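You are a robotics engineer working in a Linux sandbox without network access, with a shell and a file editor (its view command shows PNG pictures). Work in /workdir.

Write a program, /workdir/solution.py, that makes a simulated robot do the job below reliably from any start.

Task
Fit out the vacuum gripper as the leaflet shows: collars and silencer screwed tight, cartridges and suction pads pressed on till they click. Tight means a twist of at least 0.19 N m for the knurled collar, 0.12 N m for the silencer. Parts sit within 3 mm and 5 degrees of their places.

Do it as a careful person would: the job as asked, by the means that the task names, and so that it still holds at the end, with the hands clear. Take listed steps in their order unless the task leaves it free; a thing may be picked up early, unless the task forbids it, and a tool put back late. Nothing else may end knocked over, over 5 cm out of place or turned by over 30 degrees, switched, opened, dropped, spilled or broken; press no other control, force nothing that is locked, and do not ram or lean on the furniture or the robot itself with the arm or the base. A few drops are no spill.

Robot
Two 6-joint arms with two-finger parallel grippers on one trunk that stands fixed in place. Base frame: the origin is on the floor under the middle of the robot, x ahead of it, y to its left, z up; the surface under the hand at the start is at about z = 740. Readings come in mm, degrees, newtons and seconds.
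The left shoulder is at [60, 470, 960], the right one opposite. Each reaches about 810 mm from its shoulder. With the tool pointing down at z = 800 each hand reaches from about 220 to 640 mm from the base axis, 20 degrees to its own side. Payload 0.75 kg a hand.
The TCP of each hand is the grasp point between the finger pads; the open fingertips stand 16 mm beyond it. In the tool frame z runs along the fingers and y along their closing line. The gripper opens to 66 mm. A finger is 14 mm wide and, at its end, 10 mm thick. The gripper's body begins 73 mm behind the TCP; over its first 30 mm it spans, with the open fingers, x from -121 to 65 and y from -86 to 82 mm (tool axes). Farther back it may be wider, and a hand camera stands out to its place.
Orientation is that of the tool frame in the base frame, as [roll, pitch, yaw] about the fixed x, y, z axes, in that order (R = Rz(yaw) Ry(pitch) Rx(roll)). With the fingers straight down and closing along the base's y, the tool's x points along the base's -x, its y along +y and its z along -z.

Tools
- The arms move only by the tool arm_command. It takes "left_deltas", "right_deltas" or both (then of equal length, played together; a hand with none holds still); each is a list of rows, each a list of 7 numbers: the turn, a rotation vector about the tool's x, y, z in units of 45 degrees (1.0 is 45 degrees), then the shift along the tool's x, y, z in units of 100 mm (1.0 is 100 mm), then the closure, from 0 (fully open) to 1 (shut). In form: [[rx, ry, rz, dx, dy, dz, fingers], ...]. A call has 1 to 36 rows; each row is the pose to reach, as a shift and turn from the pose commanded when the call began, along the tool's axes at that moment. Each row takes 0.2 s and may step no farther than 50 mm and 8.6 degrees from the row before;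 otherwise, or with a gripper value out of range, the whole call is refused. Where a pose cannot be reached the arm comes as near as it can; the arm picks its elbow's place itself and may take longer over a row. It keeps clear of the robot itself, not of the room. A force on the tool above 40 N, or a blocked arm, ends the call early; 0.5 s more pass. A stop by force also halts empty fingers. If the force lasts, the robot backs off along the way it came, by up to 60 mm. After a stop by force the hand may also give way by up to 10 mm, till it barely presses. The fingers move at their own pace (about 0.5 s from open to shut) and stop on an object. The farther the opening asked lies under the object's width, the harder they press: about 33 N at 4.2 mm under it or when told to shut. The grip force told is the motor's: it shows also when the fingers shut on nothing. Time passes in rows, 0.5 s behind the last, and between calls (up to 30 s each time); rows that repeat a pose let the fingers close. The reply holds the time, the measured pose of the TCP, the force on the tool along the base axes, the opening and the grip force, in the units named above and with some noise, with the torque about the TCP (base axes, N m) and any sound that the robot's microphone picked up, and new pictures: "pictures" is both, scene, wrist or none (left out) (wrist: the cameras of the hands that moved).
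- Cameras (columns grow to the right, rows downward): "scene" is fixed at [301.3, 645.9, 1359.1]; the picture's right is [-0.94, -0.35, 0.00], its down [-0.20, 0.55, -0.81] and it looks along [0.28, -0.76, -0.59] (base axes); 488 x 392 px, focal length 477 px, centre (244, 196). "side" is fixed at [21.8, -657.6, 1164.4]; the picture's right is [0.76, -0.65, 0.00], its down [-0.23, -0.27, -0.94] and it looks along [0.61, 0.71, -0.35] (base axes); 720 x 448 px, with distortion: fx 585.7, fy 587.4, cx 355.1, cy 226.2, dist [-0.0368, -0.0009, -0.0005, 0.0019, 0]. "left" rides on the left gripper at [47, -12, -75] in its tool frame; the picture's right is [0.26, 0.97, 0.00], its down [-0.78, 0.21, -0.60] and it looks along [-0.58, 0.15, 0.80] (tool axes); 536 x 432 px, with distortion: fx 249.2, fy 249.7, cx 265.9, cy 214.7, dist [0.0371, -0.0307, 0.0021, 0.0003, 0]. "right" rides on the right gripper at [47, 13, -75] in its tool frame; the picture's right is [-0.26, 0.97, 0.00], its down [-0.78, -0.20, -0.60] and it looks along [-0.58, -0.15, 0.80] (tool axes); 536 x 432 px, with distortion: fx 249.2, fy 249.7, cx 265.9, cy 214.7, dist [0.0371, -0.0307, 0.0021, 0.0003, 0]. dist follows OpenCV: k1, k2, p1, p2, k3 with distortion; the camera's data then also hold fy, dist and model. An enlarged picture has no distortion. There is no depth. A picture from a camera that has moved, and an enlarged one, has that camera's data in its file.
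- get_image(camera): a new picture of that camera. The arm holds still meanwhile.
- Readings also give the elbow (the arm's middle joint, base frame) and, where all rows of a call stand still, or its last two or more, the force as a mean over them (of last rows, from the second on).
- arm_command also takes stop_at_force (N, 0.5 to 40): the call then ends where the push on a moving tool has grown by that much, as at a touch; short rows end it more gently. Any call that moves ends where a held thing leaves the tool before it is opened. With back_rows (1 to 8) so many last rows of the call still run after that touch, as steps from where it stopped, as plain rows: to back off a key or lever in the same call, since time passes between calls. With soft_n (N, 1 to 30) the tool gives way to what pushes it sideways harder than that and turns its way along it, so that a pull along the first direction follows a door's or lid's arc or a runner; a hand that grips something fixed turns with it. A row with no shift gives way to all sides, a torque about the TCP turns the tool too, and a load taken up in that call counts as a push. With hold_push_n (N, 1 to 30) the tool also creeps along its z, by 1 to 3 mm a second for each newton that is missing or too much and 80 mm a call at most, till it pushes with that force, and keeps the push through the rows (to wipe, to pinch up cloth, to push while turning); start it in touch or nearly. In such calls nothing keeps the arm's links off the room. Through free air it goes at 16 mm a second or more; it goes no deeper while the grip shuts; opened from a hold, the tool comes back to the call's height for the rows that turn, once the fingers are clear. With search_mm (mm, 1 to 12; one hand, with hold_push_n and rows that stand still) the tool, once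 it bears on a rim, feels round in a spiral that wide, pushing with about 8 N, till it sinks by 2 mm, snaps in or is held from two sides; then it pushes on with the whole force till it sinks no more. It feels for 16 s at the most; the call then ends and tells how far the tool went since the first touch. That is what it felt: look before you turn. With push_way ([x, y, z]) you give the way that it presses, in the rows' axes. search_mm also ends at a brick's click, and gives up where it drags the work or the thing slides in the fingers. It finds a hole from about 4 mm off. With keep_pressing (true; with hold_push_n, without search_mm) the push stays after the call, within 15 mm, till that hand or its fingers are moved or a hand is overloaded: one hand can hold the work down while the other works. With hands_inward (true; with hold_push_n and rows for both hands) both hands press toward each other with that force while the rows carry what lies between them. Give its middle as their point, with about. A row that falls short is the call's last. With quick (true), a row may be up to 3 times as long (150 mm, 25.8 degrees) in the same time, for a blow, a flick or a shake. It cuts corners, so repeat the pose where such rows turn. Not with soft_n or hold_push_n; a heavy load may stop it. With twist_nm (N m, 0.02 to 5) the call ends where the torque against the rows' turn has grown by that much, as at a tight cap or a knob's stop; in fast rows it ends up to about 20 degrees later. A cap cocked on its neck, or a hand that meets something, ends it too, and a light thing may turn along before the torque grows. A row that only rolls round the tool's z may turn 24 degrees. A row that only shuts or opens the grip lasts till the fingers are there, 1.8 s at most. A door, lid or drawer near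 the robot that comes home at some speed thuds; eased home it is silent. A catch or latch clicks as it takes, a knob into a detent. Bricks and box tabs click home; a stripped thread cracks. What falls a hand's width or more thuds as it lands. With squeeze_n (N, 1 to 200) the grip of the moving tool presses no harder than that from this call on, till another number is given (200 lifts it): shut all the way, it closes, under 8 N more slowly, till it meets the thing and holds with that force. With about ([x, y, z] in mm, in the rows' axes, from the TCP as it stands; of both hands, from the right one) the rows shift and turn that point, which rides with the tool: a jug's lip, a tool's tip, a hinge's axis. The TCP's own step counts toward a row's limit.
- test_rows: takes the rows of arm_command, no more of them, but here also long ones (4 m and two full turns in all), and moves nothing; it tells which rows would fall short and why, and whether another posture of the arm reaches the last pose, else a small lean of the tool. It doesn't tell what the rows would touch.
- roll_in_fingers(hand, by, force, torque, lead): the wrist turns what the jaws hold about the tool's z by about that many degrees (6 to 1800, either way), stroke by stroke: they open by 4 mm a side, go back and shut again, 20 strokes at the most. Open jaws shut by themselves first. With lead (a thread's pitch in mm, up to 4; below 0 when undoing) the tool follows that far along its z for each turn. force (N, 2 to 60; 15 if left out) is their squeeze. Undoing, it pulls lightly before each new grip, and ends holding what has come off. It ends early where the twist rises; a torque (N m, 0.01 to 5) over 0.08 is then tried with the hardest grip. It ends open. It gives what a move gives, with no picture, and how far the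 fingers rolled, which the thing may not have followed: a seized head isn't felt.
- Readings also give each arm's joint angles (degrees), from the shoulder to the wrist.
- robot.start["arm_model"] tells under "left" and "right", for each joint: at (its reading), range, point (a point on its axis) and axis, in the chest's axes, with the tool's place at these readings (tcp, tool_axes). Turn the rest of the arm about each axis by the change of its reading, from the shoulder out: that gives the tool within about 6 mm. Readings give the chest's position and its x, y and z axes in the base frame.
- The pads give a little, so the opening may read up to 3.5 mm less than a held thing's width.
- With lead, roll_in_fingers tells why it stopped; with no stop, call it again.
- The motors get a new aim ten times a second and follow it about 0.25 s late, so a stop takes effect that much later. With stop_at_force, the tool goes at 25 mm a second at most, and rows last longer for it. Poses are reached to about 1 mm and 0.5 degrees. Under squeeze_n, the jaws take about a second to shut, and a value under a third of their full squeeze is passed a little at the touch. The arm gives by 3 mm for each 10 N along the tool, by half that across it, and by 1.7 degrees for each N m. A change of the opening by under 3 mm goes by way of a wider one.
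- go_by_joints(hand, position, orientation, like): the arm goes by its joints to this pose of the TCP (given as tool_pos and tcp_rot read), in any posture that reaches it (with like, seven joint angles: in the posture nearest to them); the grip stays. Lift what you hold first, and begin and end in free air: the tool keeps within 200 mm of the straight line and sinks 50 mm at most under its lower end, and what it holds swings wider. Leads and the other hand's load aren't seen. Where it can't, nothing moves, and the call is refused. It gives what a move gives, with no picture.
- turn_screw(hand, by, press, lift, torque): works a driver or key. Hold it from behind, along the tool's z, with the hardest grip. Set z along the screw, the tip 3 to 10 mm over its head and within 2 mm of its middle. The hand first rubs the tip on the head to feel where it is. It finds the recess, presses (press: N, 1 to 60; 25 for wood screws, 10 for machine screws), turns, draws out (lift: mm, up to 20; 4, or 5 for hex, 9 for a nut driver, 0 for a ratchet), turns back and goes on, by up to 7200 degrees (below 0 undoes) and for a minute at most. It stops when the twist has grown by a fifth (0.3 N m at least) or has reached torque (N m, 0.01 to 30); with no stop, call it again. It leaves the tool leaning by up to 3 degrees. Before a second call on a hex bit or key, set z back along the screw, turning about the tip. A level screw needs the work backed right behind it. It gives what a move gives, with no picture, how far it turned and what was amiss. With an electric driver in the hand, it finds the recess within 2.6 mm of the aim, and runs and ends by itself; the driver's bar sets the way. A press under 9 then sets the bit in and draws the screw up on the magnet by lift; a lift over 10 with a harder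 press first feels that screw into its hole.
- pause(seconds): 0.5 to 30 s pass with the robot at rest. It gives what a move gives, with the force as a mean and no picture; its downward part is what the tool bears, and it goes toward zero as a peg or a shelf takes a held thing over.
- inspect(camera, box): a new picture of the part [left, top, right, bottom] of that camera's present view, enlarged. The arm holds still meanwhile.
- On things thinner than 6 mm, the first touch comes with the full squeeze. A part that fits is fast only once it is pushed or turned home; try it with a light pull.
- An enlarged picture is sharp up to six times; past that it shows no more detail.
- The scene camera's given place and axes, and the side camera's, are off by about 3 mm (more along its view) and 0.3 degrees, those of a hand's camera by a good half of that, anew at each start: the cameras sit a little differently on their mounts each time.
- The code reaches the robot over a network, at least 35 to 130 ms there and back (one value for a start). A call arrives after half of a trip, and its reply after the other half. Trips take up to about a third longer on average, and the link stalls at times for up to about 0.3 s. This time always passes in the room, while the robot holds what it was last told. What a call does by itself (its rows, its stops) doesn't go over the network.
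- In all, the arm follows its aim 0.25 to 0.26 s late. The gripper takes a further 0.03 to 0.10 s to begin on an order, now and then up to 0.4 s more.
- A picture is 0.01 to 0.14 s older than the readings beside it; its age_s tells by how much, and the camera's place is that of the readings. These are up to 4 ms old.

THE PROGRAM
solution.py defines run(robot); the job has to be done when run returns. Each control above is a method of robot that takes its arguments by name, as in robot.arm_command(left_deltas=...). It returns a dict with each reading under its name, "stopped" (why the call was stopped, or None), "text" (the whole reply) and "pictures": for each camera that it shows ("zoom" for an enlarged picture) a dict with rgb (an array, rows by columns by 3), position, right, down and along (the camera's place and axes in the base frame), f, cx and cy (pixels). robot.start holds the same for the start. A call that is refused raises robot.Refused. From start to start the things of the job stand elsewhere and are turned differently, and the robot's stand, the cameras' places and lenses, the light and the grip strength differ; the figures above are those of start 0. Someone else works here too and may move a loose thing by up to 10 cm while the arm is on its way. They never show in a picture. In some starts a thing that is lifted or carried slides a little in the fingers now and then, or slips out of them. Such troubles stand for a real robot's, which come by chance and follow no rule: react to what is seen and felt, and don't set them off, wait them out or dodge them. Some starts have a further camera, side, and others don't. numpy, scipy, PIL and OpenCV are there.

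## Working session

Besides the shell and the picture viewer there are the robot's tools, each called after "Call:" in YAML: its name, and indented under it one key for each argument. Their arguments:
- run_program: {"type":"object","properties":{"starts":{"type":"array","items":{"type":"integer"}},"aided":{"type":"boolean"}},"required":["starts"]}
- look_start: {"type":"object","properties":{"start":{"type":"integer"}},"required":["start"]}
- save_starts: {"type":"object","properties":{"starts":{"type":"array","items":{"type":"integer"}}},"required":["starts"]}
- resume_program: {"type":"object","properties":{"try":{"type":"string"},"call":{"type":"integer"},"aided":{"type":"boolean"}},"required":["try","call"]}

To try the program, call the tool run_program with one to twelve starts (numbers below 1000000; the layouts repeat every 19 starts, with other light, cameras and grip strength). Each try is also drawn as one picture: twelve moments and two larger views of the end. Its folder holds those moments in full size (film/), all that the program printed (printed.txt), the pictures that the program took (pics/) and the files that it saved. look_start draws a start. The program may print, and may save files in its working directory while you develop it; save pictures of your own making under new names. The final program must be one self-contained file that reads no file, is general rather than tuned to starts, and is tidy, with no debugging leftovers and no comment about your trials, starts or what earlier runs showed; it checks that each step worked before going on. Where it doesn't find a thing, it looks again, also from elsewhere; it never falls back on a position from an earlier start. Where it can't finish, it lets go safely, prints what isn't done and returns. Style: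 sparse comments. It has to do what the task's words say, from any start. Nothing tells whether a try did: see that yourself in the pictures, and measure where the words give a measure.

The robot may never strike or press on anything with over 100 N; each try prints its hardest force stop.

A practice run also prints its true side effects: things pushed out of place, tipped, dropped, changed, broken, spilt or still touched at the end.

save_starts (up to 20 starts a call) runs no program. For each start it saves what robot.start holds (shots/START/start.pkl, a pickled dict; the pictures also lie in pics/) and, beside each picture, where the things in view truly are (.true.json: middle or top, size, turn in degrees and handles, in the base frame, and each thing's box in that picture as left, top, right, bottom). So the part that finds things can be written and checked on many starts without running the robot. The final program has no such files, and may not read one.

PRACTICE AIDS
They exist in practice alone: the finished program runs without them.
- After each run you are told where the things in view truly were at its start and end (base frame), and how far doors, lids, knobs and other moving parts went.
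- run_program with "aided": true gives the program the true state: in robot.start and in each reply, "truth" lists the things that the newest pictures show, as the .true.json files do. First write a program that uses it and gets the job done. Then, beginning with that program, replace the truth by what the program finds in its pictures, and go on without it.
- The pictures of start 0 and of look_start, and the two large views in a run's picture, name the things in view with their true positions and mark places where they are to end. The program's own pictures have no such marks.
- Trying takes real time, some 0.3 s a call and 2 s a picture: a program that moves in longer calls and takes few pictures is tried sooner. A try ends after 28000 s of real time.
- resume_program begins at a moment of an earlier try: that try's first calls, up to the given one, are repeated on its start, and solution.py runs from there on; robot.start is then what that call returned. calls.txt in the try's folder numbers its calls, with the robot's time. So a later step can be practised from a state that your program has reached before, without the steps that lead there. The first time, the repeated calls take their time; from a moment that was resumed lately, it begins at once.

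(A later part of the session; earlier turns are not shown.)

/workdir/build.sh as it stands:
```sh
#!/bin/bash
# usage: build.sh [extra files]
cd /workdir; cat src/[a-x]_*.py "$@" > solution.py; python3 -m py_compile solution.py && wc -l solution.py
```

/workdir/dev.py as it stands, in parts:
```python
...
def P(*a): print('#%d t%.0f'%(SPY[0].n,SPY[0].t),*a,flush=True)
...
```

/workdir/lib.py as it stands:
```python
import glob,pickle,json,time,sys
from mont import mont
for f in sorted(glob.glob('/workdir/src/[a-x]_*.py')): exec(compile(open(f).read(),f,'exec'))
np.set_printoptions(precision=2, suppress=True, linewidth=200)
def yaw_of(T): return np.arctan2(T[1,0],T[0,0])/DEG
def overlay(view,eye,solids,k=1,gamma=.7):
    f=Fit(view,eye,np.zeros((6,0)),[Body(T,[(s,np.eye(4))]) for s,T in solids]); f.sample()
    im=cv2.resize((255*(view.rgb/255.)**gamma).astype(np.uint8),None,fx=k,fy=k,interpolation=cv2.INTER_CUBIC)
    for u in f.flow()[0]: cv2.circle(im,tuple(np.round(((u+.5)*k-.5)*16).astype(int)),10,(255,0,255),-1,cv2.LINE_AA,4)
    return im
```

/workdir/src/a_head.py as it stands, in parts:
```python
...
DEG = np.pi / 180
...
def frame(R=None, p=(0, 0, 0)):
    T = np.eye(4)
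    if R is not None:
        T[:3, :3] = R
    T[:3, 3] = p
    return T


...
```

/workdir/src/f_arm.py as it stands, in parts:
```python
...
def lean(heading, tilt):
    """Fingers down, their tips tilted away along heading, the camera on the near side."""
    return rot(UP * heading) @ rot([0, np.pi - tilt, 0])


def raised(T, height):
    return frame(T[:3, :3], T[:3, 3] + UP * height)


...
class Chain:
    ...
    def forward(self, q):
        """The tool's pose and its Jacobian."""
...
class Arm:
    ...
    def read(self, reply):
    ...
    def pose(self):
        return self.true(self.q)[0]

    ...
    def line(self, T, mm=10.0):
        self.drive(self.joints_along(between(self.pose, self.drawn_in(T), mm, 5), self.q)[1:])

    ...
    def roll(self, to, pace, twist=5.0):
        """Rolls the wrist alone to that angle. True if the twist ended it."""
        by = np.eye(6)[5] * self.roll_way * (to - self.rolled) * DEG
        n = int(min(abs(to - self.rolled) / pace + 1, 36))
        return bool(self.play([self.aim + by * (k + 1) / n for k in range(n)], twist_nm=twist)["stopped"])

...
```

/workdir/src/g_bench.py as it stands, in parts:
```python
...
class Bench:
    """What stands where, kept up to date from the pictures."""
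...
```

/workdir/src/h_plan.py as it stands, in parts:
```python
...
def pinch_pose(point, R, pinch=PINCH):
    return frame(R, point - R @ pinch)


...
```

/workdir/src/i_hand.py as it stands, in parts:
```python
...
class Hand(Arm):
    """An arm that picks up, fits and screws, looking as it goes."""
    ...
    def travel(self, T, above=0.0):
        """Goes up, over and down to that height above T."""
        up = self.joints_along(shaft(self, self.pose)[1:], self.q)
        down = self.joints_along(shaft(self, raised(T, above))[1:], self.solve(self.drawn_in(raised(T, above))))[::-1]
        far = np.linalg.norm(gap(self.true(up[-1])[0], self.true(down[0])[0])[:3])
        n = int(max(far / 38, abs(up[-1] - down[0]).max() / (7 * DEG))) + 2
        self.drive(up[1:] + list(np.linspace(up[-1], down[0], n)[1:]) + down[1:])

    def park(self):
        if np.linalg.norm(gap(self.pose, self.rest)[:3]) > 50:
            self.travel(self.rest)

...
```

```bash
cd /workdir; cat src/f_arm.py src/g_bench.py
```

```text
# ---------------------------------------------------------------- arms

PLAY = np.array([0.17, 0.9, 0.35, 0.1, 0.18, 0.15]) * DEG
SAG = np.array([0, -1.25, -0.35, 0, -0.25, 0]) * DEG
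LOCAL = np.array([1.2, 1.2, 1.2, 0.4 * DEG, 0.4 * DEG, 0.4 * DEG])
FINE = [0, 1, 4]
SPAN = 66.0
REACH = 599.0
WRIST = np.array([0.0, 0.0, -200.0])


class Trouble(Exception):
    """A step that did not work."""


def cross_matrix(v):
    return np.array([[0, -v[2], v[1]], [v[2], 0, -v[0]], [-v[1], v[0], 0]])


def lean(heading, tilt):
    """Fingers down, their tips tilted away along heading, the camera on the near side."""
    return rot(UP * heading) @ rot([0, np.pi - tilt, 0])


def raised(T, height):
    return frame(T[:3, :3], T[:3, 3] + UP * height)


def between(A, B, mm, degrees):
    d = gap(B, A)
    n = int(max(np.linalg.norm(d[:3]) / mm, np.linalg.norm(d[3:]) / (degrees * DEG))) + 1
    return [nudge(A, d * (k + 1) / n) for k in range(n)]


class Chain:
    """The arm as its motors reckon it."""

    def __init__(self, model, chest):
        self.joints = [k for k, (lo, hi) in enumerate(model["range"]) if hi > lo]
        self.at, self.range = (np.radians(model[k])[self.joints] for k in ("at", "range"))
        self.points = apply(chest, model["point"])[self.joints]
        self.axes = unit(np.array(model["axis"])[self.joints] @ chest[:3, :3].T)
        self.tool = chest @ frame(Rotation.from_matrix(np.transpose(model["tool_axes"])).as_matrix(), model["tcp"])

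    def forward(self, q):
        """The tool's pose and its Jacobian."""
        R, t, axes, points = np.eye(3), np.zeros(3), np.zeros((6, 3)), np.zeros((6, 3))
        for k in range(6):
            axes[k], points[k] = R @ self.axes[k], R @ self.points[k] + t
            R = R @ rot(self.axes[k] * (q[k] - self.at[k]))
            t = points[k] - R @ self.points[k]
        T = frame(R, t) @ self.tool
        return T, np.vstack([np.cross(axes, T[:3, 3] - points).T, axes.T])


class Arm:
    """Moves one hand to true poses: takes up the play in its joints and learns how its readings err."""

    def __init__(self, robot, side):
        start = robot.start
        self.robot, self.side = robot, side
        self.chain = Chain(start["arm_model"][side], frame(np.transpose(start["chest axes"]), start["chest position"]))
        self.q = self.aim = np.radians(start[side + "_joint angles"])[self.chain.joints]
        self.closure = 0.0
        self.error = np.zeros(15)
        self.doubt = np.diag(np.r_[np.array([1.5, 1.5, 1.5, 2.5, 2.5, 2.5]) * DEG, 7, 7, 4, LOCAL] ** 2)
        self.read(start)
        told = frame(Rotation.from_euler("xyz", start[side + "_tcp_rot"], degrees=True).as_matrix(),
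                     start[side + "_tool_pos"])
        self.mount = inv(told) @ View(start["pictures"][side]).pose
        self.roll_way = np.sign(self.chain.axes[5] @ self.chain.tool[:3, 2])
        self.held = self.hold = None
        self.clicked = False

    def read(self, reply):
        q = np.radians(reply[self.side + "_joint angles"])[self.chain.joints]
        self.forget(abs(q - self.q))
        self.q, self.opening = q, reply[self.side + "_opening"]
        self.push = reply[self.side + "_wrist_force"][2]
        if self.push < 5:
            self.aim = np.clip(self.aim, q - PLAY, q + PLAY)
        self.twist = -self.chain.forward(q)[0][:3, 2] @ reply[self.side + "_ft_torque"]

    def forget(self, travel):
        kept = np.exp(-np.linalg.norm(travel * [3, 3, 3, 2, 2, 1]) - 0.02 * (travel.max() > 0.2 * DEG))
        fade = np.r_[np.ones(9), np.full(6, kept)]
        self.error *= fade
        self.doubt = self.doubt * np.outer(fade, fade) + np.diag(
            np.r_[travel * 0.01 * DEG * [1, 1, 1, 2, 2, 0.2], 0, 0, 0, (1 - kept ** 2) * LOCAL ** 2])

    def true(self, q):
        T, J = self.chain.forward(q + self.error[:6])
        return nudge(T, self.error[9:] + np.r_[self.error[6:9], 0, 0, 0]), J

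    @property
    def pose(self):
        return self.true(self.q)[0]

    @property
    def shoulder(self):
        return self.chain.points[1] + self.error[6:9]

    @property
    def rolled(self):
        return self.roll_way * self.q[5] / DEG

    def eye_doubt(self):
        """The camera's pose, how it hangs on the errors, and its covariance."""
        T, J = self.true(self.q)
        eye, shift = T @ self.mount, np.eye(6)
        shift[:3, 3:] = -cross_matrix(eye[:3, 3] - T[:3, 3])
        H = shift @ np.c_[J, np.eye(6)[:, :3], np.eye(6)]
        return eye, H, H @ self.doubt @ H.T

    def learn(self, seen, spread):
        """Takes in where a picture has put the camera."""
        for _ in range(3):
            eye, H, S = self.eye_doubt()
            K = self.doubt @ H.T @ np.linalg.inv(S)
            self.error += K @ gap(seen, eye)
        self.doubt -= K @ (S - np.linalg.inv(np.linalg.inv(spread) + np.linalg.inv(S))) @ K.T

    def stretch(self, T):
        return np.linalg.norm(apply(T, WRIST) - self.shoulder)

    def drawn_in(self, T):
        """T, moved level towards the shoulder as far as the reach asks for."""
        d = apply(T, WRIST) - self.shoulder
        over = max(np.hypot(*d[:2]) - np.sqrt(REACH ** 2 - d[2] ** 2), 0)
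        return frame(T[:3, :3], T[:3, 3] - over * unit(d * [1, 1, 0]))

    def solve(self, T, q=None):
        """Joint angles for T, near q or else in the arm's usual posture."""
        if q is None:
            out = apply(T, WRIST) - self.shoulder
            turn = np.arctan2(out[1], out[0])
            q = np.array([turn * np.sign(self.chain.axes[0][2]), 0.4, 1.3, 0, 1.3, 0])
            q[5] = self.roll_way * rotvec(self.chain.forward(q)[0][:3, :3].T @ T[:3, :3])[2]
        for _ in range(25):
            at, J = self.true(q)
            miss = gap(T, at)
            if np.linalg.norm(miss * [1, 1, 1, 200, 200, 200]) < 0.02:
                return q
            step = np.linalg.lstsq(J, miss, rcond=None)[0]
            q = np.clip(q + step * min(1, 0.25 / abs(step).max()), *self.chain.range.T)
        raise Trouble("the %s hand cannot reach there" % self.side)

    def play(self, aims, **options):
        """Commands these joint angles, one after the other."""
        poses = [self.chain.forward(self.aim + SAG)[0]]
        for aim in aims:
            poses += between(poses[-1], self.chain.forward(aim + SAG)[0], 48, 23.5 if options.get("twist_nm") else 8.4)
        self.aim = aims[-1]
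        for k in range(0, len(poses) - 1, 36):
            steps = [inv(poses[k]) @ T for T in poses[k + 1:k + 37]]
            rows = [[*map(float, np.r_[rotvec(T[:3, :3]) / (45 * DEG), T[:3, 3] / 100]), self.closure] for T in steps]
            reply = self.robot.arm_command(**{self.side + "_deltas": rows}, **options)
            self.read(reply)
            self.clicked |= any(sound in str(reply.get("heard")) for sound in ("snap", "click"))
            if reply["stopped"]:
                self.aim = self.q
                if "search_mm" not in options and "torque grew" not in reply["stopped"]:
                    raise Trouble(reply["stopped"])
        return reply

    def drive(self, path):
        """Goes through joint angles, each joint led by its play."""
        reached, aims = self.q, [self.aim]
        for q in path:
            moves = abs(q - reached) > 0.025 * DEG
            aims.append(np.where(moves, q + PLAY * np.sign(q - reached), aims[-1]))
            reached = np.where(moves, q, reached)
        self.play(aims[1:])

    def joints_along(self, poses, q):
        path = [q]
        for T in poses:
            path.append(self.solve(T, path[-1]))
        return path

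    def line(self, T, mm=10.0):
        self.drive(self.joints_along(between(self.pose, self.drawn_in(T), mm, 5), self.q)[1:])

    def shift(self, point, step, lead=0.8):
        """Moves a point (tool axes) a little, by waist, shoulder and wrist alone."""
        T, J = self.true(self.q)
        J = J[:3] - cross_matrix(T[:3, :3] @ point) @ J[3:]
        by = np.zeros(6)
        by[FINE] = np.linalg.solve(J[:, FINE], step)
        way = np.sign(by) * (abs(by) > 0.2 * PLAY)
        start = self.aim + lead * way * np.maximum(PLAY - way * (self.aim - self.q), 0)
        self.play([start + by / 2, start + by])

    def roll(self, to, pace, twist=5.0):
        """Rolls the wrist alone to that angle. True if the twist ended it."""
        by = np.eye(6)[5] * self.roll_way * (to - self.rolled) * DEG
        n = int(min(abs(to - self.rolled) / pace + 1, 36))
        return bool(self.play([self.aim + by * (k + 1) / n for k in range(n)], twist_nm=twist)["stopped"])

    def fingers(self, opening, **options):
        self.closure = float(np.clip(1 - opening / SPAN, 0, 1))
        self.play([self.aim], **options)

    def picture(self):
        return View(self.play([self.aim], pictures="wrist")["pictures"][self.side])


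# ---------------------------------------------------------------- the bench

class Thing:
    """Something on the bench. Its place is given on its base, or in the room if it has none."""

    def __init__(self, kind, place, base=None, free=None):
        self.kind, self.place, self.base, self.free = kind, place, base, free

    @property
    def pose(self):
        return self.base.pose @ self.place if self.base else self.place

    @property
    def shape(self):
        return SHAPES[self.kind]


class Bench:
    """What stands where, kept up to date from the pictures."""

    def __init__(self, robot):
        self.robot = robot
        self.frame, self.leaflet = Thing("frame", None), Thing("leaflet", None)
        self.boards = [Thing(kind, None) for kind in STOCK]
        self.things = [self.frame, self.leaflet] + self.boards
        for board in self.boards:
            self.things += [Thing(kind, flat(x, y, 0, z), board) for kind, x, y, z in STOCK[board.kind]]

    def group(self, root):
        return [root] + [t for t in self.things if t.base is root]

    def items(self, root):
        return [(t.shape, HERE if t is root else t.place) for t in self.group(root)]

    def survey(self):
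        view = self.scene = View(self.robot.get_image(camera="scene")["pictures"]["scene"])
        for root in [self.frame] + self.boards:
            score, root.place = find(view, self.items(root), (480, 0), (240, 480), np.arange(0, 360, 6) * DEG)
            root.free = None if root is self.frame else on_table(4, 1.5)
        score, self.leaflet.place = find(view, self.items(self.leaflet), (700, 0), (150, 300), np.arange(-40, 41, 2) * DEG)

    def calibrate(self, arm):
        """Finds how the camera sits on the hand, from the fingers in its picture."""
        view = arm.picture()
        free = np.diag([2.2] * 3 + [0.2 * DEG] * 3)
        fit = Fit(view, arm.mount, free, [Body(HERE, [(finger_shape(arm.opening), HERE)])]).run(4)
        if fit.score > 0.55:
            arm.mount = fit.eye
        return fit

    def look(self, arm, view=None):
        """Corrects the hand's pose, and those of the loose things. Tells how well each thing shows."""
        view = view or arm.picture()
        eye, _, S = arm.eye_doubt()
        roots = [t for t in self.things if t.base is None and t is not self.leaflet]
        free = np.linalg.cholesky(S)
        fingers = [apply(inv(arm.mount), V) for V in finger_pieces(arm.opening)]
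        screens = [(self.leaflet.shape, self.leaflet.pose)] + ([(arm.held.shape, arm.pose @ arm.hold)] if arm.held else [])
        fit = Fit(view, eye, free, [Body(t.place, self.items(t), t.free) for t in roots], screens, fingers).run()
        self.fit = fit
        if fit.score < 0.42:
            return {}
        arm.learn(fit.eye, 4 * free @ fit.spread[:6, :6] @ free.T)
        shown = {}
        for k, root in enumerate(roots):
            share, count = fit.support(k)
            if root.free is not None and share > 0.4 and count > 20:
                root.place = fit.poses[k]
                if root in self.boards:
                    root.free = on_table(1.0, 0.4)
            for j, thing in enumerate(self.group(root)):
                share, count = fit.support(k, j)
                if count > 15:
                    shown[thing] = share
        return shown

    def look_at_grip(self, arm, view):
        """Corrects how the held part sits between the fingers. True if it is seen there."""
        pivot = frame(None, PINCH)
        fingers = [apply(inv(arm.mount), V) for V in finger_pieces(arm.opening)]
        fits = []
        for loose in (1, 3):
            free = np.diag([1.2 * loose, 0.3, 1.2 * loose, 1.0 * DEG, 3 * loose * DEG])
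            body = Body(pivot, [(arm.held.shape, inv(pivot) @ arm.hold)], np.vstack([free, np.zeros(5)]))
            fits.append(Fit(view, arm.mount, np.zeros((6, 0)), [body], fingers=fingers, margin=0.008).run())
        fit = self.fit.also = fits[fits[1].score > fits[0].score + 0.1]
        if fit.score > 0.35:
            arm.hold = fit.poses[0] @ inv(pivot) @ arm.hold
        return fit.score > 0.35

    def height_of(self, arm, part):
        """How far over the fixture's top the foot of a fitted part is seen; None if it is not seen."""
        view = arm.picture()
        self.look(arm, view)
        fingers = [apply(inv(arm.mount), V) for V in finger_pieces(arm.opening)]
        screens = [(t.shape, t.pose) for t in self.group(self.frame) if t is not part]
        body = Body(part.pose, [(part.shape, HERE)], np.diag([0.6, 0.6, 5, 0, 0, 0])[:, :3])
        fit = self.fit.also = Fit(view, arm.pose @ arm.mount, np.zeros((6, 0)), [body], screens, fingers).run()
        return fit.poses[0][2, 3] - TABLE - TOP if fit.score > 0.35 else None

    def bare_table(self, points, margin):
        """Which of the points had only the table's own colour round them in the scene picture."""
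        view = self.scene
        hue, depth, _ = cv2.split(cv2.cvtColor(cv2.blur(view.rgb, (3, 3)).astype(np.float32) / 255, cv2.COLOR_RGB2HSV))
        a = np.arange(16) * np.pi / 8
        ring = np.vstack([np.c_[np.cos(a), np.sin(a), 0 * a] * margin * u for u in (0.3, 0.65, 1)])
        at = view.pixels(apply(inv(view.pose), (np.array(points)[:, None] + ring).reshape(-1, 3))).astype(np.float32)
        hue, depth = (cv2.remap(m, at.reshape(len(points), -1, 2), None, cv2.INTER_NEAREST) for m in (hue, depth))
        return ((abs(hue - np.median(hue)) < 30) & (depth > 0.4 * np.median(depth))).mean(1)
```

```bash
cd /workdir; cat src/h_plan.py src/i_hand.py
```

```text
# ---------------------------------------------------------------- planning

TRAVEL = TABLE + 195
GAPE = 14.0
ROLL_POINT = PINCH * [0, 0, 1]


def pinch_pose(point, R, pinch=PINCH):
    return frame(R, point - R @ pinch)


def bearing(arm, point):
    return np.arctan2(*(point - arm.shoulder)[1::-1])


def shaft(arm, T):
    """The way from T up to the height of travel."""
    rise = max(TRAVEL - apply(T, PINCH)[2], 0.0)
    return [arm.drawn_in(raised(T, h)) for h in np.linspace(0, rise, int(np.ceil(rise / 24)) + 1)]


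def room(bench, arm, poses, opening, without=()):
    """The least room that the hand has to spare in these poses."""
    P, keep = hand_points(arm.side, opening)
    least = 30.0
    for T in poses:
        W = apply(T, P)
        least = min(least, (W[:, 2] - TABLE - keep).min())
        for thing in bench.things:
            near = np.linalg.norm(W - thing.pose[:3, 3], axis=1) < (80 if thing.kind in PARTS else 400)
            if thing not in without and near.any():
                least = min(least, (thing.shape.distance(apply(inv(thing.pose), W[near])) - keep[near]).min())
        if least < 0:
            break
    return least


def stance(bench, arm, part, foot, tilt, rise):
    """The best pose, and its cost, in which the hand can pinch the part at foot and lift it straight by rise."""
    spec = PARTS[part.kind]
    point, best = foot + UP * spec.pinch, (np.inf, None)
    for turn in (0, 12, -12, 25, -25, 40, -40, 60, -60, 85, -85):
        T = pinch_pose(point, lean(bearing(arm, point) + turn * DEG, tilt * DEG))
        stretch = max(arm.stretch(T), arm.stretch(raised(T, rise)))
        cost = 0.05 * abs(turn) + 0.4 * max(stretch - 578, 0)
        if stretch < REACH - 3 and cost < best[0]:
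            spare = room(bench, arm, shaft(arm, T)[:3], spec.width + GAPE, [part])
            if spare > 0:
                best = min(best, (cost + 2 * max(3 - spare, 0), T), key=first)
    return best


def carry_plan(bench, arm, part, start, end, rise, bound=np.inf):
    """The cheapest way for one hand to take the part from start to end: cost, and the two poses."""
    best = (bound, None, None)
    for tilt in range(0, 41, 3):
        if tilt < best[0]:
            cost, B = stance(bench, arm, part, end, tilt, rise)
            if tilt + cost < best[0]:
                more, A = stance(bench, arm, part, start, tilt, 25)
                best = min(best, (tilt + cost + more, A, B), key=first)
    return best


def screw_plan(bench, arm, part, point):
    """The pose in which the hand is to turn the part, its cost, and how far it may roll each way."""
    for tilt in range(0, 33):
        T = pinch_pose(point, lean(bearing(arm, point), tilt * DEG), ROLL_POINT)
        if arm.stretch(raised(T, 12)) < REACH - 1:
            for half in (140, 90, 50):
                poses = [T @ flat(0, 0, a * DEG) for a in np.linspace(-half, half, 11)]
                if room(bench, arm, poses, PARTS[part.kind].width + GAPE, [part]) > -1:
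                    return tilt + 500 / half, T, half
    return np.inf, None, 0


def clear_spots(bench, part, margin):
    """Places on the bare table, round the fixture, with that much room."""
    grid = np.array([(x, y, 0) for x in range(-110, 160, 15) for y in range(-150, 151, 15)], float)
    P = apply(bench.frame.pose, grid)
    clear = bench.bare_table(P, margin) > 0.9
    for thing in bench.things:
        if thing is not part:
            for h in (5, 45):
                clear &= thing.shape.distance(apply(inv(thing.pose), P + UP * h)) > margin
    return P[clear]


# ---------------------------------------------------------------- handling

class Hand(Arm):
    """An arm that picks up, fits and screws, looking as it goes."""

    def __init__(self, robot, side, bench):
        super().__init__(robot, side)
        self.bench = bench
        out = np.sign(self.shoulder[1]) * 60 * DEG
        self.rest = frame(lean(out, 0), self.shoulder + rot(UP * out) @ (250, 0, 80))

    def at(self, point):
        return apply(self.pose, point)

    @property
    def foot(self):
        return self.hold[:3, 3]

    def travel(self, T, above=0.0):
        """Goes up, over and down to that height above T."""
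        up = self.joints_along(shaft(self, self.pose)[1:], self.q)
        down = self.joints_along(shaft(self, raised(T, above))[1:], self.solve(self.drawn_in(raised(T, above))))[::-1]
        far = np.linalg.norm(gap(self.true(up[-1])[0], self.true(down[0])[0])[:3])
        n = int(max(far / 38, abs(up[-1] - down[0]).max() / (7 * DEG))) + 2
        self.drive(up[1:] + list(np.linspace(up[-1], down[0], n)[1:]) + down[1:])

    def park(self):
        if np.linalg.norm(gap(self.pose, self.rest)[:3]) > 50:
            self.travel(self.rest)

    def lower(self, point, goal, within=0.8, tries=12):
        """Comes down till the point (tool axes) is at goal, steering it in on the way."""
        for _ in range(tries):
            miss = goal - self.at(point)
            if -1.5 < miss[2] < 3 and np.linalg.norm(miss[:2]) < within:
                break
            if self.push > 13:
                raise Trouble("the %s hand met something" % self.side)
            self.shift(np.r_[0.9 * miss[:2], np.clip(0.7 * miss[2], -12, 0) if miss[2] < 2 else 0.5 * miss[2]])

    def sink(self, goal, force, past=4.0):
        """Lowers the held part till it pushes that hard, or is that far past goal."""
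        for _ in range(24):
            miss = goal - self.at(self.foot)
            if self.push > force or miss[2] > past:
                break
            free = self.push < 5
            self.shift(np.r_[0.6 * miss[:2] * free, np.clip(0.4 * miss[2] * free, -8, -2.5)])

    def seek(self):
        """Feels round on a rim till the held part sinks in."""
        down = self.pose[:3, :3].T @ -UP
        self.rows(np.zeros((3, 6)), hold_push_n=7, search_mm=4, push_way=down.tolist())

    def ease(self):
        """Takes the push off what the hand bears on."""
        for _ in range(3):
            if self.push > 5:
                self.shift(UP * self.push)

    def regard(self):
        view = self.picture()
        self.bench.look(self, view)
        if not self.bench.look_at_grip(self, view) and self.opening < PARTS[self.held.kind].width - 8:
            raise Trouble("the %s has left the fingers" % self.held.kind)

    def see(self, part):
        if self.bench.look(self).get(part, 0) < 0.25:
            raise Trouble("the %s is not where it was" % part.kind)

    def pick(self, part, T):
        """Pinches the standing part with the tool turned as in T, and lifts it."""
        spec = PARTS[part.kind]
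        over = spec.height - spec.pinch
        self.line(pinch_pose(apply(part.pose, UP * spec.pinch) + UP * (over + 14), T[:3, :3]))
        self.see(part)
        point = apply(part.pose, UP * spec.pinch)
        self.lower(PINCH, point + UP * (over + 3), 1.8)
        self.lower(PINCH, point)
        self.fingers(0, squeeze_n=200)
        if not spec.width - 5 < self.opening < spec.width + 2:
            raise Trouble("the fingers did not close on the %s" % part.kind)
        self.held, self.hold = part, inv(self.pose) @ part.pose
        self.hold[1, 3] -= apply(self.hold, UP * spec.pinch)[1]
        self.bench.things.remove(part)
        self.line(raised(self.pose, 22), 6)

    def upright(self, foot):
        """The pose in which the held part stands upright at foot."""
        R = rot(np.cross((self.pose @ self.hold)[:3, 2], UP)) @ self.pose[:3, :3]
        return pinch_pose(foot, R, self.foot)

    def bring(self, foot, T):
        """Carries the part, upright, to just above foot."""
        self.travel(pinch_pose(foot, T[:3, :3], self.foot), 38)
        self.regard()
        self.line(self.upright(foot + UP * 14), 8)
        self.regard()

    def let_go(self, place, base=None, free=None):
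        part = self.held
        self.ease()
        self.held = None
        part.place, part.base, part.free = place, base, free
        self.bench.things.append(part)
        self.fingers(PARTS[part.kind].width + GAPE)

    def set_down(self, foot, T):
        self.bring(foot, T)
        self.lower(self.foot, foot + UP * 3, 3)
        self.sink(foot, 5.5)
        self.let_go(frame(None, self.at(self.foot) * [1, 1, 0] + UP * TABLE), free=on_table(2)[:, :2])

    def insert(self, seat, T):
        """Puts the held part into its hole or onto its post, and presses it home if it is one that clicks."""
        spec = PARTS[self.held.kind]
        mouth, goal = seat.point(spec.mouth), seat.point(spec.rest)
        self.bring(mouth, T)
        inside = mouth[2] - min(4.0, 0.5 * (spec.mouth - spec.rest))
        for _ in range(4):
            self.lower(self.foot, mouth + UP * 3)
            self.clicked = False
            self.sink(mouth, 5.5, 5)
            if self.at(self.foot)[2] > inside:
                self.seek()
            if self.at(self.foot)[2] < inside:
                break
            self.ease()
            self.line(self.upright(mouth + UP * 16), 6)
            self.regard()
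        else:
            raise Trouble("the %s does not go in" % self.held.kind)
        if spec.clicks:
            self.sink(goal, 15)
            if not self.clicked:
                self.sink(goal, 24)
        else:
            self.sink(goal, 6)
        self.let_go(flat(*seat.at, 0, TOP + spec.rest), self.bench.frame)

    def gauge(self, part):
        """Rises clear of the fitted part and measures how high its foot is over the fixture."""
        spec = PARTS[part.kind]
        self.line(raised(self.pose, apply(part.pose, UP * (spec.height + 16))[2] - self.at(PINCH)[2]), 8)
        return self.bench.height_of(self, part)

    def screw(self, seat, part):
        """Runs the part down its thread, stroke by stroke, and tightens it. True once it is tight."""
        spec = PARTS[part.kind]
        _, T, half = screw_plan(self.bench, self, part, apply(part.pose, UP * spec.turn_at))
        self.closure = 1 - (spec.width + GAPE) / SPAN
        self.approach(T, spec.height - spec.turn_at + 14)
        self.see(part)
        firm = 0
        for _ in range(int(spec.turns * 360 / half) + 8):
            self.roll(-min(half, 45) if firm else -half, 23)
            self.lower(ROLL_POINT, apply(part.pose, UP * spec.turn_at), 1.4, 6)
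            start = self.rolled
            self.fingers(0, squeeze_n=200 if firm else spec.light)
            if not spec.width - 5 < self.opening < spec.width + 4:
                raise Trouble("the fingers did not close on the %s" % part.kind)
            if firm:
                stopped = self.roll(45, 3, twist_nm=spec.twist)
            else:
                stopped = self.roll(half, 15, twist_nm=0.4 * spec.twist)
            firm = firm + 1 if stopped else 0
            part.place[2, 3] = max(part.place[2, 3] - (self.rolled - start) / 380 * spec.pitch, TOP + spec.home)
            self.fingers(spec.width + GAPE - 2)
            if firm > 2:
                break
        self.roll(0, 23)
        return firm > 2

    def approach(self, T, above):
        """Comes to that height above T, by the short way if it is close by."""
        if np.linalg.norm((self.at(PINCH) - apply(T, PINCH))[:2]) < 15:
            self.line(raised(self.pose, max(apply(T, PINCH)[2] + above + 12 - self.at(PINCH)[2], 0)))
            self.line(raised(T, above + 12))
        else:
            self.travel(T, above + 25)
            self.bench.look(self)
        self.line(raised(T, above))
```

```bash
cd /workdir; cat src/j_job.py; cat dev.py; cat e6.py
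```

```text
# ---------------------------------------------------------------- the job

RELAY_COST = 36.0


class Seat:
    """A place on the fixture, and the part that is in it."""

    def __init__(self, bench, kind, at):
        self.bench, self.kind, self.at = bench, kind, at
        self.part, self.done = None, False

    def point(self, height):
        return apply(self.bench.frame.pose, (*self.at, TOP + height))


class Job:
    def __init__(self, robot):
        self.bench = Bench(robot)
        self.hands = [Hand(robot, side, self.bench) for side in ("left", "right")]
        self.seats = [Seat(self.bench, kind, at) for kind, at in LEAFLET]

    def alone(self, hand):
        """Gets the other hand out of the way."""
        self.hands[hand is self.hands[0]].park()
        return hand

    def prepare(self):
        for hand in self.hands:
            hand.travel(hand.rest)
        self.bench.survey()
        for hand in self.hands:
            self.bench.calibrate(hand)
        for hand in self.hands[::-1]:
            self.alone(hand)
            for back, turn, tilt in ((40, 25, 20), (15, -15, 12)):
                middle = apply(self.bench.frame.pose, (0, 0, 190))
                R = lean(bearing(hand, middle) + turn * DEG, tilt * DEG)
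                hand.travel(pinch_pose(middle + back * unit((hand.shoulder - middle) * [1, 1, 0]), R))
                self.bench.look(hand)

    def route(self, seat):
        """The next carry towards filling the seat: hand, part, and the spot where it is handed on, if it is."""
        bench, spec = self.bench, PARTS[seat.kind]
        end, rise = seat.point(spec.rest), spec.mouth - spec.rest + 14
        parts = [t for t in bench.things if t.kind == seat.kind and t.base is not bench.frame]
        parts = [t for t in parts if t.base is None] or parts
        best = (np.inf, None, None, None)
        for hand in self.hands:
            for part in parts:
                cost, A, _ = carry_plan(bench, hand, part, part.pose[:3, 3], end, rise, best[0])
                if A is not None:
                    best = (cost, hand, part, None)
        if best[0] > RELAY_COST:
            taker = min(self.hands, key=lambda hand: np.linalg.norm(hand.shoulder - end))
            giver, part = min(((h, t) for h in self.hands for t in parts),
                              key=lambda pair: np.linalg.norm(pair[0].shoulder - pair[1].pose[:3, 3]))
            spots = sorted(clear_spots(bench, part, spec.width / 2 + 16),
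                           key=lambda p: max(np.linalg.norm(h.shoulder - p) for h in (giver, taker)))
            for spot in spots[:12]:
                cost, A, _ = carry_plan(bench, taker, part, spot, end, rise, best[0] - RELAY_COST + 15)
                if A is not None:
                    more, A, _ = carry_plan(bench, giver, part, part.pose[:3, 3], spot, 14)
                    best = min(best, (RELAY_COST + 0.5 * (cost + more), giver, part, spot), key=first)
        if best[1] is None:
            raise Trouble("no way to bring a %s" % seat.kind)
        return best[1:]

    def carry(self, seat):
        hand, part, spot = self.route(seat)
        spec = PARTS[seat.kind]
        end, rise = (seat.point(spec.rest), spec.mouth - spec.rest + 14) if spot is None else (spot, 14)
        self.alone(hand).closure = 1 - (spec.width + GAPE) / SPAN
        _, A, B = carry_plan(self.bench, hand, part, part.pose[:3, 3], end, rise)
        hand.travel(A, spec.height - spec.pinch + 45)
        hand.see(part)
        _, A, B = carry_plan(self.bench, hand, part, part.pose[:3, 3], end, rise)
        if A is None:
            raise Trouble("the %s is out of reach" % seat.kind)
        hand.pick(part, A)
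        if spot is None:
            hand.insert(seat, B)
            seat.part, seat.done = part, hand.clicked if spec.clicks else not spec.pitch
            hand.gauge(part)
        else:
            hand.set_down(spot, B)

    def tighten(self, seat):
        point = apply(seat.part.pose, UP * PARTS[seat.kind].turn_at)
        hand = min(self.hands, key=lambda hand: screw_plan(self.bench, hand, seat.part, point)[0])
        seat.done = self.alone(hand).screw(seat, seat.part)
        hand.gauge(seat.part)

    def fill(self, seat):
        while not seat.part:
            self.carry(seat)
        if PARTS[seat.kind].pitch:
            self.tighten(seat)


import pickle, time, sys, traceback, os
np.set_printoptions(precision=1, suppress=True, linewidth=220)
LOG, EXTRA = [], []
class Spy:
    def __init__(self, robot, n=0):
        self.r, self.n, self.start, self.Refused, self.truth, self.t = robot, n, robot.start, robot.Refused, None, 0
    def __getattr__(self, name):
        if name.startswith('__'): raise AttributeError(name)
        f = getattr(self.r, name)
        def call(**k):
            r = f(**k); self.n += 1; self.t = r.get('t', self.t)
            if r.get("truth"): self.truth = r["truth"]
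            LOG.append((self.n, name, k, {a: b for a, b in r.items() if a not in ("pictures", "text")}))
            if 'search_mm' in k: P('SEEK',r['text'][:420].replace('\n',' | '))
            if r.get('heard') or (r.get('stopped') and 'torque grew' not in r['stopped']): P('!!', r.get('heard'), r.get('stopped'))
            return r
        return call
SPY=[None]
def P(*a): print('#%d t%.0f'%(SPY[0].n,SPY[0].t),*a,flush=True)
def draw(fit, name):
    im = cv2.resize((255 * (fit.view.rgb / 255.) ** .75).astype(np.uint8), None, fx=1.5, fy=1.5, interpolation=cv2.INTER_CUBIC)
    for f in (fit, getattr(fit, "also", None)):
        if f is not None and len(f.hits):
            for u, h in zip(f.flow()[0], f.hits):
                cv2.circle(im, tuple(np.round(((u + .5) * 1.5 - .5) * 16).astype(int)), 12, (0, 255, 0) if h > .4 else (255, 0, 255), -1, cv2.LINE_AA, 4)
    cv2.imwrite(name + ".jpg", im[..., ::-1], [cv2.IMWRITE_JPEG_QUALITY, 80])
def truths():
    t=SPY[0].truth or []; return [x for x in (t['things'] if isinstance(t,dict) else t) if 'centre' in x and 'tilt' in x]
def nearest_truth(p):
    th=[t for t in truths() if 'board' not in t['name']]
    if not th: return ''
    t=min(th,key=lambda t:np.linalg.norm(t['centre']-p)); return 'true %s %s d%s yaw %s tilt %s'%(t['name'][:8],t['centre'],t['centre']-p,t['yaw'],t['tilt'])
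def wrap(cls,name,before=None,after=None):
    f=getattr(cls,name)
    def g(self,*a,**k):
        b=before(self,*a,**k) if before else None
        r=f(self,*a,**k)
        if after: after(self,r,b,*a,**k)
        return r
    setattr(cls,name,g)
def tilt_of(T): return np.arccos(-T[2,2])/DEG
def _look(s,r,b,arm,*a,**k):
    d=gap(arm.true(b[1])[0],b[0]); tip=arm.at(PINCH); near=sorted(r,key=lambda t:np.linalg.norm(t.pose[:3,3]-tip))[:1]
    P(' look %.2f n%d'%(s.fit.score,len(s.fit.hits)),d[:3],d[3:]/DEG,' '.join('%s %.2f'%(t.kind,r[t]) for t in near+[t for t in r if t.base is None and t not in near]))
    if not arm.held: draw(s.fit,'f%04d'%SPY[0].n)
wrap(Bench,'look',lambda s,arm,*a,**k:(arm.pose,arm.q.copy()),_look)
def _grip(s,r,b,arm,*a):
    e=gap(arm.hold@frame(None,UP*PARTS[arm.held.kind].pinch),b@frame(None,UP*PARTS[arm.held.kind].pinch))
    P('  grip %.2f n%d'%(s.fit.also.score,len(s.fit.also.hits)),e[:3],e[3:5]/DEG,'o',arm.opening,nearest_truth(arm.at(apply(arm.hold,UP*PARTS[arm.held.kind].height/2)))); draw(s.fit,'f%04d'%SPY[0].n)
wrap(Bench,'look_at_grip',lambda s,arm,*a:arm.hold.copy(),_grip)
wrap(Bench,'calibrate',None,lambda s,r,b,arm:P('mount %.2f'%r.score,arm.mount[:3,3]))
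wrap(Hand,'pick',lambda s,part,T:P('PICK',s.side,part.kind,part.pose[:3,3],'tilt %.0f'%tilt_of(T)),lambda s,r,b,part,T:P('  held o',s.opening,apply(s.hold,UP*PARTS[part.kind].pinch)-PINCH))
wrap(Hand,'lower',lambda s,*a,**k:SPY[0].n,lambda s,r,b,p,g,*a,**k:SPY[0].n>b and P('  lower %d calls'%(SPY[0].n-b),g-s.at(p),'F',s.push))
wrap(Hand,'sink',lambda s,*a,**k:SPY[0].n,lambda s,r,b,g,*a,**k:P('  sink %d calls'%(SPY[0].n-b),s.at(s.foot)-g,'F',s.push))
wrap(Hand,'insert',lambda s,seat,T:P('INSERT',seat.kind,seat.at,'tilt %.0f'%tilt_of(T)))
wrap(Hand,'set_down',lambda s,foot,T:P('SET',foot,'tilt %.0f'%tilt_of(T)))
wrap(Hand,'screw',lambda s,*a:P('SCREW',s.side),lambda s,r,b,*a:P('screwed',r,'tilt %.0f'%tilt_of(s.pose)))
wrap(Arm,'roll',lambda s,*a,**k:(s.rolled,s.opening),lambda s,r,b,to,pace,**k:k and P('  roll %.0f..%.0f'%(b[0],s.rolled),k,'STOP' if r else '','tw %.2f'%s.twist,'o',b[1],s.opening,'F',s.push))
wrap(Job,'route',lambda s,*a:time.process_time(),lambda s,r,b,*a:P('route %.1fs'%(time.process_time()-b),r[0].side,r[2]))
wrap(Bench,'height_of',None,lambda s,r,b,arm,part:(P('  gauge %.2f n%d'%(s.fit.also.score,len(s.fit.also.hits)),r and round(r,1),'home',PARTS[part.kind].home,nearest_truth(apply(part.pose,UP*PARTS[part.kind].height/2))),draw(s.fit,'f%04d'%SPY[0].n)))
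def run(robot):
    EXTRA.append({k:v for k,v in robot.start.items() if k!='pictures'})
    out=sys.stdout; sys.stdout=open('out.txt','w'); SPY[0]=Spy(robot)
    try: main(SPY[0])
    except Exception: traceback.print_exc(file=sys.stdout); print(traceback.format_exc()[-200:],file=out)
    finally:
        pickle.dump((robot.start.get('arm_model'),LOG,[],EXTRA),open('log.pkl','wb')); sys.stdout.flush(); sys.stdout=out
def main(robot):
    job=Job(robot); job.prepare(); bench=job.bench
    for seat in job.seats:
        P('=====',seat.kind,seat.at)
        if seat.kind=='collar' and not any(s.part for s in job.seats if s.kind=='sleeve' and s.at==seat.at): continue
        for k in range(3):
            try: job.fill(seat); break
            except (Trouble,robot.Refused) as e:
                P('TROUBLE',e,[f.name for f in traceback.extract_tb(sys.exc_info()[2]) if f.name!='g'][2:])
                for h in job.hands:
                    if h.opening<10 or h.held or h.closure==1:
                        h.held=None; h.fingers(max(h.opening+14,30))
                    h.park()
                robot.get_image(camera='scene')
                if 'side' in robot.start['pictures']: robot.get_image(camera='side')
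                mine=[t for t in truths() if seat.kind.split()[0] in t['name']]
                P([(t['centre'],t['tilt']) for t in mine])
                if 'not where' in str(e):
                    old=[b.pose for b in bench.boards]; f=bench.frame.place; bench.survey(); bench.frame.place=f
                    P('boards moved',[gap(b.pose,o)[[0,1,5]]*[1,1,57] for b,o in zip(bench.boards,old)])
                if not seat.part:
                    for t in [t for t in bench.things if t.kind==seat.kind and t.base is None]: bench.things.remove(t)
                    for t in mine:
                        c=np.array(t['centre'],float)
                        if t['tilt']<4 and c[2]<790 and all(np.linalg.norm((x.pose[:3,3]-c)[:2])>12 for x in bench.things if x.kind==seat.kind):
                            bench.things.append(Thing(seat.kind,frame(None,c-UP*PARTS[seat.kind].height/2),None,on_table(3)[:,:2])); P('added',c)
        P('done',seat.done)
    for h in job.hands: h.park()
    robot.get_image(camera='scene')
```

```bash
cd /workdir; cat e7.py; cat t26.py; cat t21.py; cat sl.py; cat replay.py; ls runs runs/014* | head -40
```

```text
def main(robot):
    b=Bench(robot); h=Hand(robot,'left',b); rng=np.random.default_rng(1)
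    def old(point,step):
        T=h.chain.forward(h.aim+SAG)[0]; q=h.aim+SAG
        for _ in range(10):
            at,J=h.chain.forward(q); q=q+np.clip(np.linalg.lstsq(J,gap(frame(T[:3,:3],T[:3,3]+step),at),rcond=None)[0],-.05,.05)
        q=q-SAG; h.play([(h.aim+q)/2,q])
    V={'old':old,'l0':lambda p,s:h.shift(p,s,0),'l.6':lambda p,s:h.shift(p,s,.6),'l1':lambda p,s:h.shift(p,s,1)}
    h.travel(frame(lean(0,0),(450,480,950)))
    for stretch,tilt,z in ((400,0,760),(530,0,760),(580,15,845),(590,28,845),(598,14,845)):
        R=lean(3*DEG,tilt*DEG)
        T=min((pinch_pose(np.array([x,490.,z]),R) for x in range(300,800)),key=lambda T:abs(h.stretch(T)-stretch))
        for name,f in V.items():
            res=[]
            for rep in range(4):
                h.line(raised(T,60)); h.line(raised(T,20)); goal=apply(T,PINCH)+np.r_[rng.normal(0,1.5,2),0]; hist=[]
                for n in range(10):
                    miss=goal-h.at(PINCH); hist.append(miss)
                    if -1.5<miss[2]<3 and np.linalg.norm(miss[:2])<.8: break
                    f(PINCH,np.r_[0.9*miss[:2],np.clip(0.75*miss[2],-12,0) if miss[2]<2 else 0.5*miss[2]])
                p=h.at(PINCH); t=tilt_of(h.pose)-tilt; f(PINCH,UP*12); d=h.at(PINCH)-p
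                res.append('%d z%+.1f t%+.1f up(%.1f %.0f)'%(n,miss[2],t,np.linalg.norm(d[:2]),d[2])); EXTRA.append((stretch,name,hist))
            P(stretch,name,' | '.join(res))
from lib import *
def track(run,h):
    m,L,_,E=pickle.load(open(f'runs/{run}/log.pkl','rb')); st=E[0]
    ch=Chain(m[h],frame(np.transpose(st["chest axes"]), [0,0,960]))
    def ik(T,q):
        for _ in range(30):
            at,J=ch.forward(q); e=gap(T,at); s=np.linalg.lstsq(J,e,rcond=None)[0]; q=np.clip(q+s*min(1,.1/max(abs(s).max(),1e-9)),*ch.range.T)
            if abs(s).max()<1e-6: break
        return q
    q=np.radians(st[h+'_joint angles'])[ch.joints]; C=ch.forward(q)[0]; qc=q; out=[]; seg=0
    for n,nm,k,r in L:
        if h+'_deltas' not in k: continue
        row=np.array(k[h+'_deltas'][-1]); C=C@frame(rot(row[:3]*45*DEG),row[3:6]*100)
        q0,qc0=q,qc; q=np.radians(r[h+'_joint angles'])[ch.joints]
        stop=bool(r.get('stopped')) or 'hold_push_n' in k
        if stop: C=ch.forward(q)[0]; seg+=1
        qc=ik(C,q.copy())
        out.append(dict(n=n,seg=seg,q=q/DEG,qc=qc/DEG,dq=(q-q0)/DEG,dc=(qc-qc0)/DEG,F=r[h+'_wrist_force'],rows=len(k[h+'_deltas']),stop=stop,grip=r[h+'_finger_force'],t=r['t'],stretch=np.linalg.norm(apply(ch.forward(q)[0],WRIST)-ch.points[1]),M=r[h+'_ft_torque'],J=ch.forward(q)[1]))
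    return out
if __name__=='__main__':
    o=track(sys.argv[1],sys.argv[2])
    for d in o:
        if int(sys.argv[3])<=d['n']<=int(sys.argv[4]): print(d['n'],d['rows'],'%.0f'%d['stretch'],'dc',d['dc'][:5],'dq',d['dq'][:5].round(1),'off',(d['qc']-d['q'])[:5],'S' if d['stop'] else '')
from lib import *
am=pickle.load(open('runs/011_start7/log.pkl','rb'))[0]
class Fake:
    def __init__(s,n): s.start=pickle.load(open('shots/%d/start.pkl'%n,'rb')); s.start['arm_model']=am
    def get_image(s,camera): return s.start
def tl(T): return np.arccos(-T[2,2])/DEG
def load(n):
    job=Job(Fake(n)); job.bench.survey(); return job
if __name__=='__main__':
  for n in map(int,sys.argv[1:]):
    job=load(n); b=job.bench; out=[]; t0=time.process_time()
    for seat in job.seats:
        spec=PARTS[seat.kind]; s=seat.kind[:3]+' '
        try:
            while not seat.part:
                hand,part,spot=job.route(seat)
                end,rise=(seat.point(spec.rest),spec.mouth-spec.rest+14) if spot is None else (spot,14)
                c,A,B=carry_plan(b,hand,part,part.pose[:3,3],end,rise); s+='%s%.0f'%(hand.side[0],tl(A))
                if spot is None: part.base=b.frame; part.place=flat(*seat.at,0,TOP+spec.rest); seat.part=part
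                else: part.base=None; part.place=frame(None,spot); s+='(%d,%d)'%tuple(np.round(apply(inv(b.frame.pose),spot)[:2]))
            if spec.pitch:
                pt=apply(seat.part.pose,UP*spec.turn_at); (c,T,half),h=min(((screw_plan(b,h,seat.part,pt),h) for h in job.hands),key=lambda p:p[0][0]); s+=' S%s%.0f/%d'%(h.side[0],tl(T),half)
        except Exception as e: s+=' FAIL '+str(e)
        out.append(s)
    print(n,'%.0fs'%(time.process_time()-t0),' | '.join(out),flush=True)
import pickle,sys,numpy as np
np.set_printoptions(precision=1,suppress=True,linewidth=220)
run,a,b,kind=sys.argv[1],int(sys.argv[2]),int(sys.argv[3]),sys.argv[4]
m,L,_,_=pickle.load(open(f'runs/{run}/log.pkl','rb'))
for n,name,k,r in L:
    if a<=n<=b and name=='arm_command':
        h='left' if 'left_deltas' in k else 'right'; rows=np.array(k[h+'_deltas']); p=np.array(r[h+'_tool_pos'])
        T=[t for t in r.get('truth') or [] if 'centre' in t and kind in t['name']]
        t=min(T,key=lambda t:np.linalg.norm(t['centre']-p)) if T else None
        print(n,h[0],len(rows),(rows[-1,:6]*[45,45,45,100,100,100]).round(),'c%.2f'%rows[-1,6],*['%s=%s'%(a[:5],b) for a,b in k.items() if 'deltas' not in a and a!='push_way'],p.round(),'F',np.array(r[h+'_wrist_force']).round(),'o',r[h+'_opening'],'g%.0f'%r[h+'_finger_force'],t and (np.array(t['centre']).astype(int).tolist(),int(t['yaw']),t['tilt']),r.get('heard') or '',(r.get('stopped') or '')[-25:])
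from lib import *
class Done(Exception): pass
def load_pic(f):
    d=json.load(open(f[:-4]+'.json')); d['rgb']=cv2.imread(f)[...,::-1].copy(); return d
def load_run(run):
    m,L,_,E=pickle.load(open(f'runs/{run}/log.pkl','rb'))
    fs=[f for f in sorted(glob.glob(f'runs/{run}/pics/*.png'),key=lambda f:int(f.split('/')[-1].split('_')[0])) if '/000_' not in f]
    it=iter(fs); out=[]
    for n,name,k,r in L:
        r=dict(r)
        if name in('get_image','inspect') or k.get('pictures'):
            f=next(it); r['file']=f
        out.append((n,name,k,r))
    return m,out,E
class Replay:
    Refused=KeyError
    def __init__(self,run):
        m,self.L,self.E=load_run(run); n=int(run.split('start')[1]); self.i=0
        self.start=self.E[0] if self.E else pickle.load(open(f'shots/{n}/start.pkl','rb'))
        self.start['arm_model']=m
        self.start['pictures']={f.split('_')[-1][:-4]:load_pic(f) for f in glob.glob(f'runs/{run}/pics/000_*.png')}
    def __getattr__(self,name):
        def call(**k):
            n,nm,kk,r=self.L[self.i]; self.i+=1
            if nm!=name or bool(k.get('pictures'))!=bool(kk.get('pictures')): raise Done((n,name,nm))
            if 'file' in r: r=dict(r,pictures={r['file'].split('_')[-1][:-4]:load_pic(r['file'])})
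            return r
        return call
runs:
002_start0
003_start0
004_start0
004_start5
005_start5
005_start7
006_start5
006_start7
007_start5
007_start7
008_start15
008_start7
009_start1
010_start1
010_start12
010_start7
011_start1
011_start12
011_start7
012_start0
012_start5
012_start7
013_start0
013_start1
013_start12
013_start15
013_start2
013_start3
013_start4
013_start6
013_start7
013_start9
014_start0
014_start9

runs/014_start0:
calls.txt
film
film.png
```

```bash
cd /workdir; cat > e8.py <<'E'
def main(robot):
    b=Bench(robot); rng=np.random.default_rng(1)
    for side,y in (('left',490),('right',-490)):
        h=Hand(robot,side,b)
        h.travel(frame(lean(0,0),(450,y,950)))
        def anchor():
            T=h.chain.forward(h.q)[0]
            r=robot.go_by_joints(hand=side,position=T[:3,3].tolist(),orientation=Rotation.from_matrix(T[:3,:3]).as_euler('xyz',degrees=True).tolist()); h.read(r)
            P(r['text'][:300].replace('\n',' | '))
        anchor()
        for stretch,tilt,z in ((350,0,850),(450,0,770),(530,0,770),(560,10,800),(580,15,845),(590,28,845),(598,14,845)):
            R=lean(3*DEG,tilt*DEG)
            T=min((pinch_pose(np.array([x,y*1.,z]),R) for x in range(300,800)),key=lambda T:abs(h.stretch(T)-stretch))
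            h.line(raised(T,30))
            for rep in range(2):
                for d in ((0,0,-15),(0,0,-15),(-12,0,0),(0,8,0),(0,0,15),(0,0,15),(12,0,0),(0,-8,0)):
                    h.line(frame(h.pose[:3,:3],h.pose[:3,3]+d))
            if stretch in (530,590):
                h.roll(40,3,0.02); h.roll(-40,3,0.02); h.roll(0,10); h.line(raised(T,30)); anchor()
        h.park()
E
./build.sh dev.py e8.py
```

```text
1349 solution.py
```

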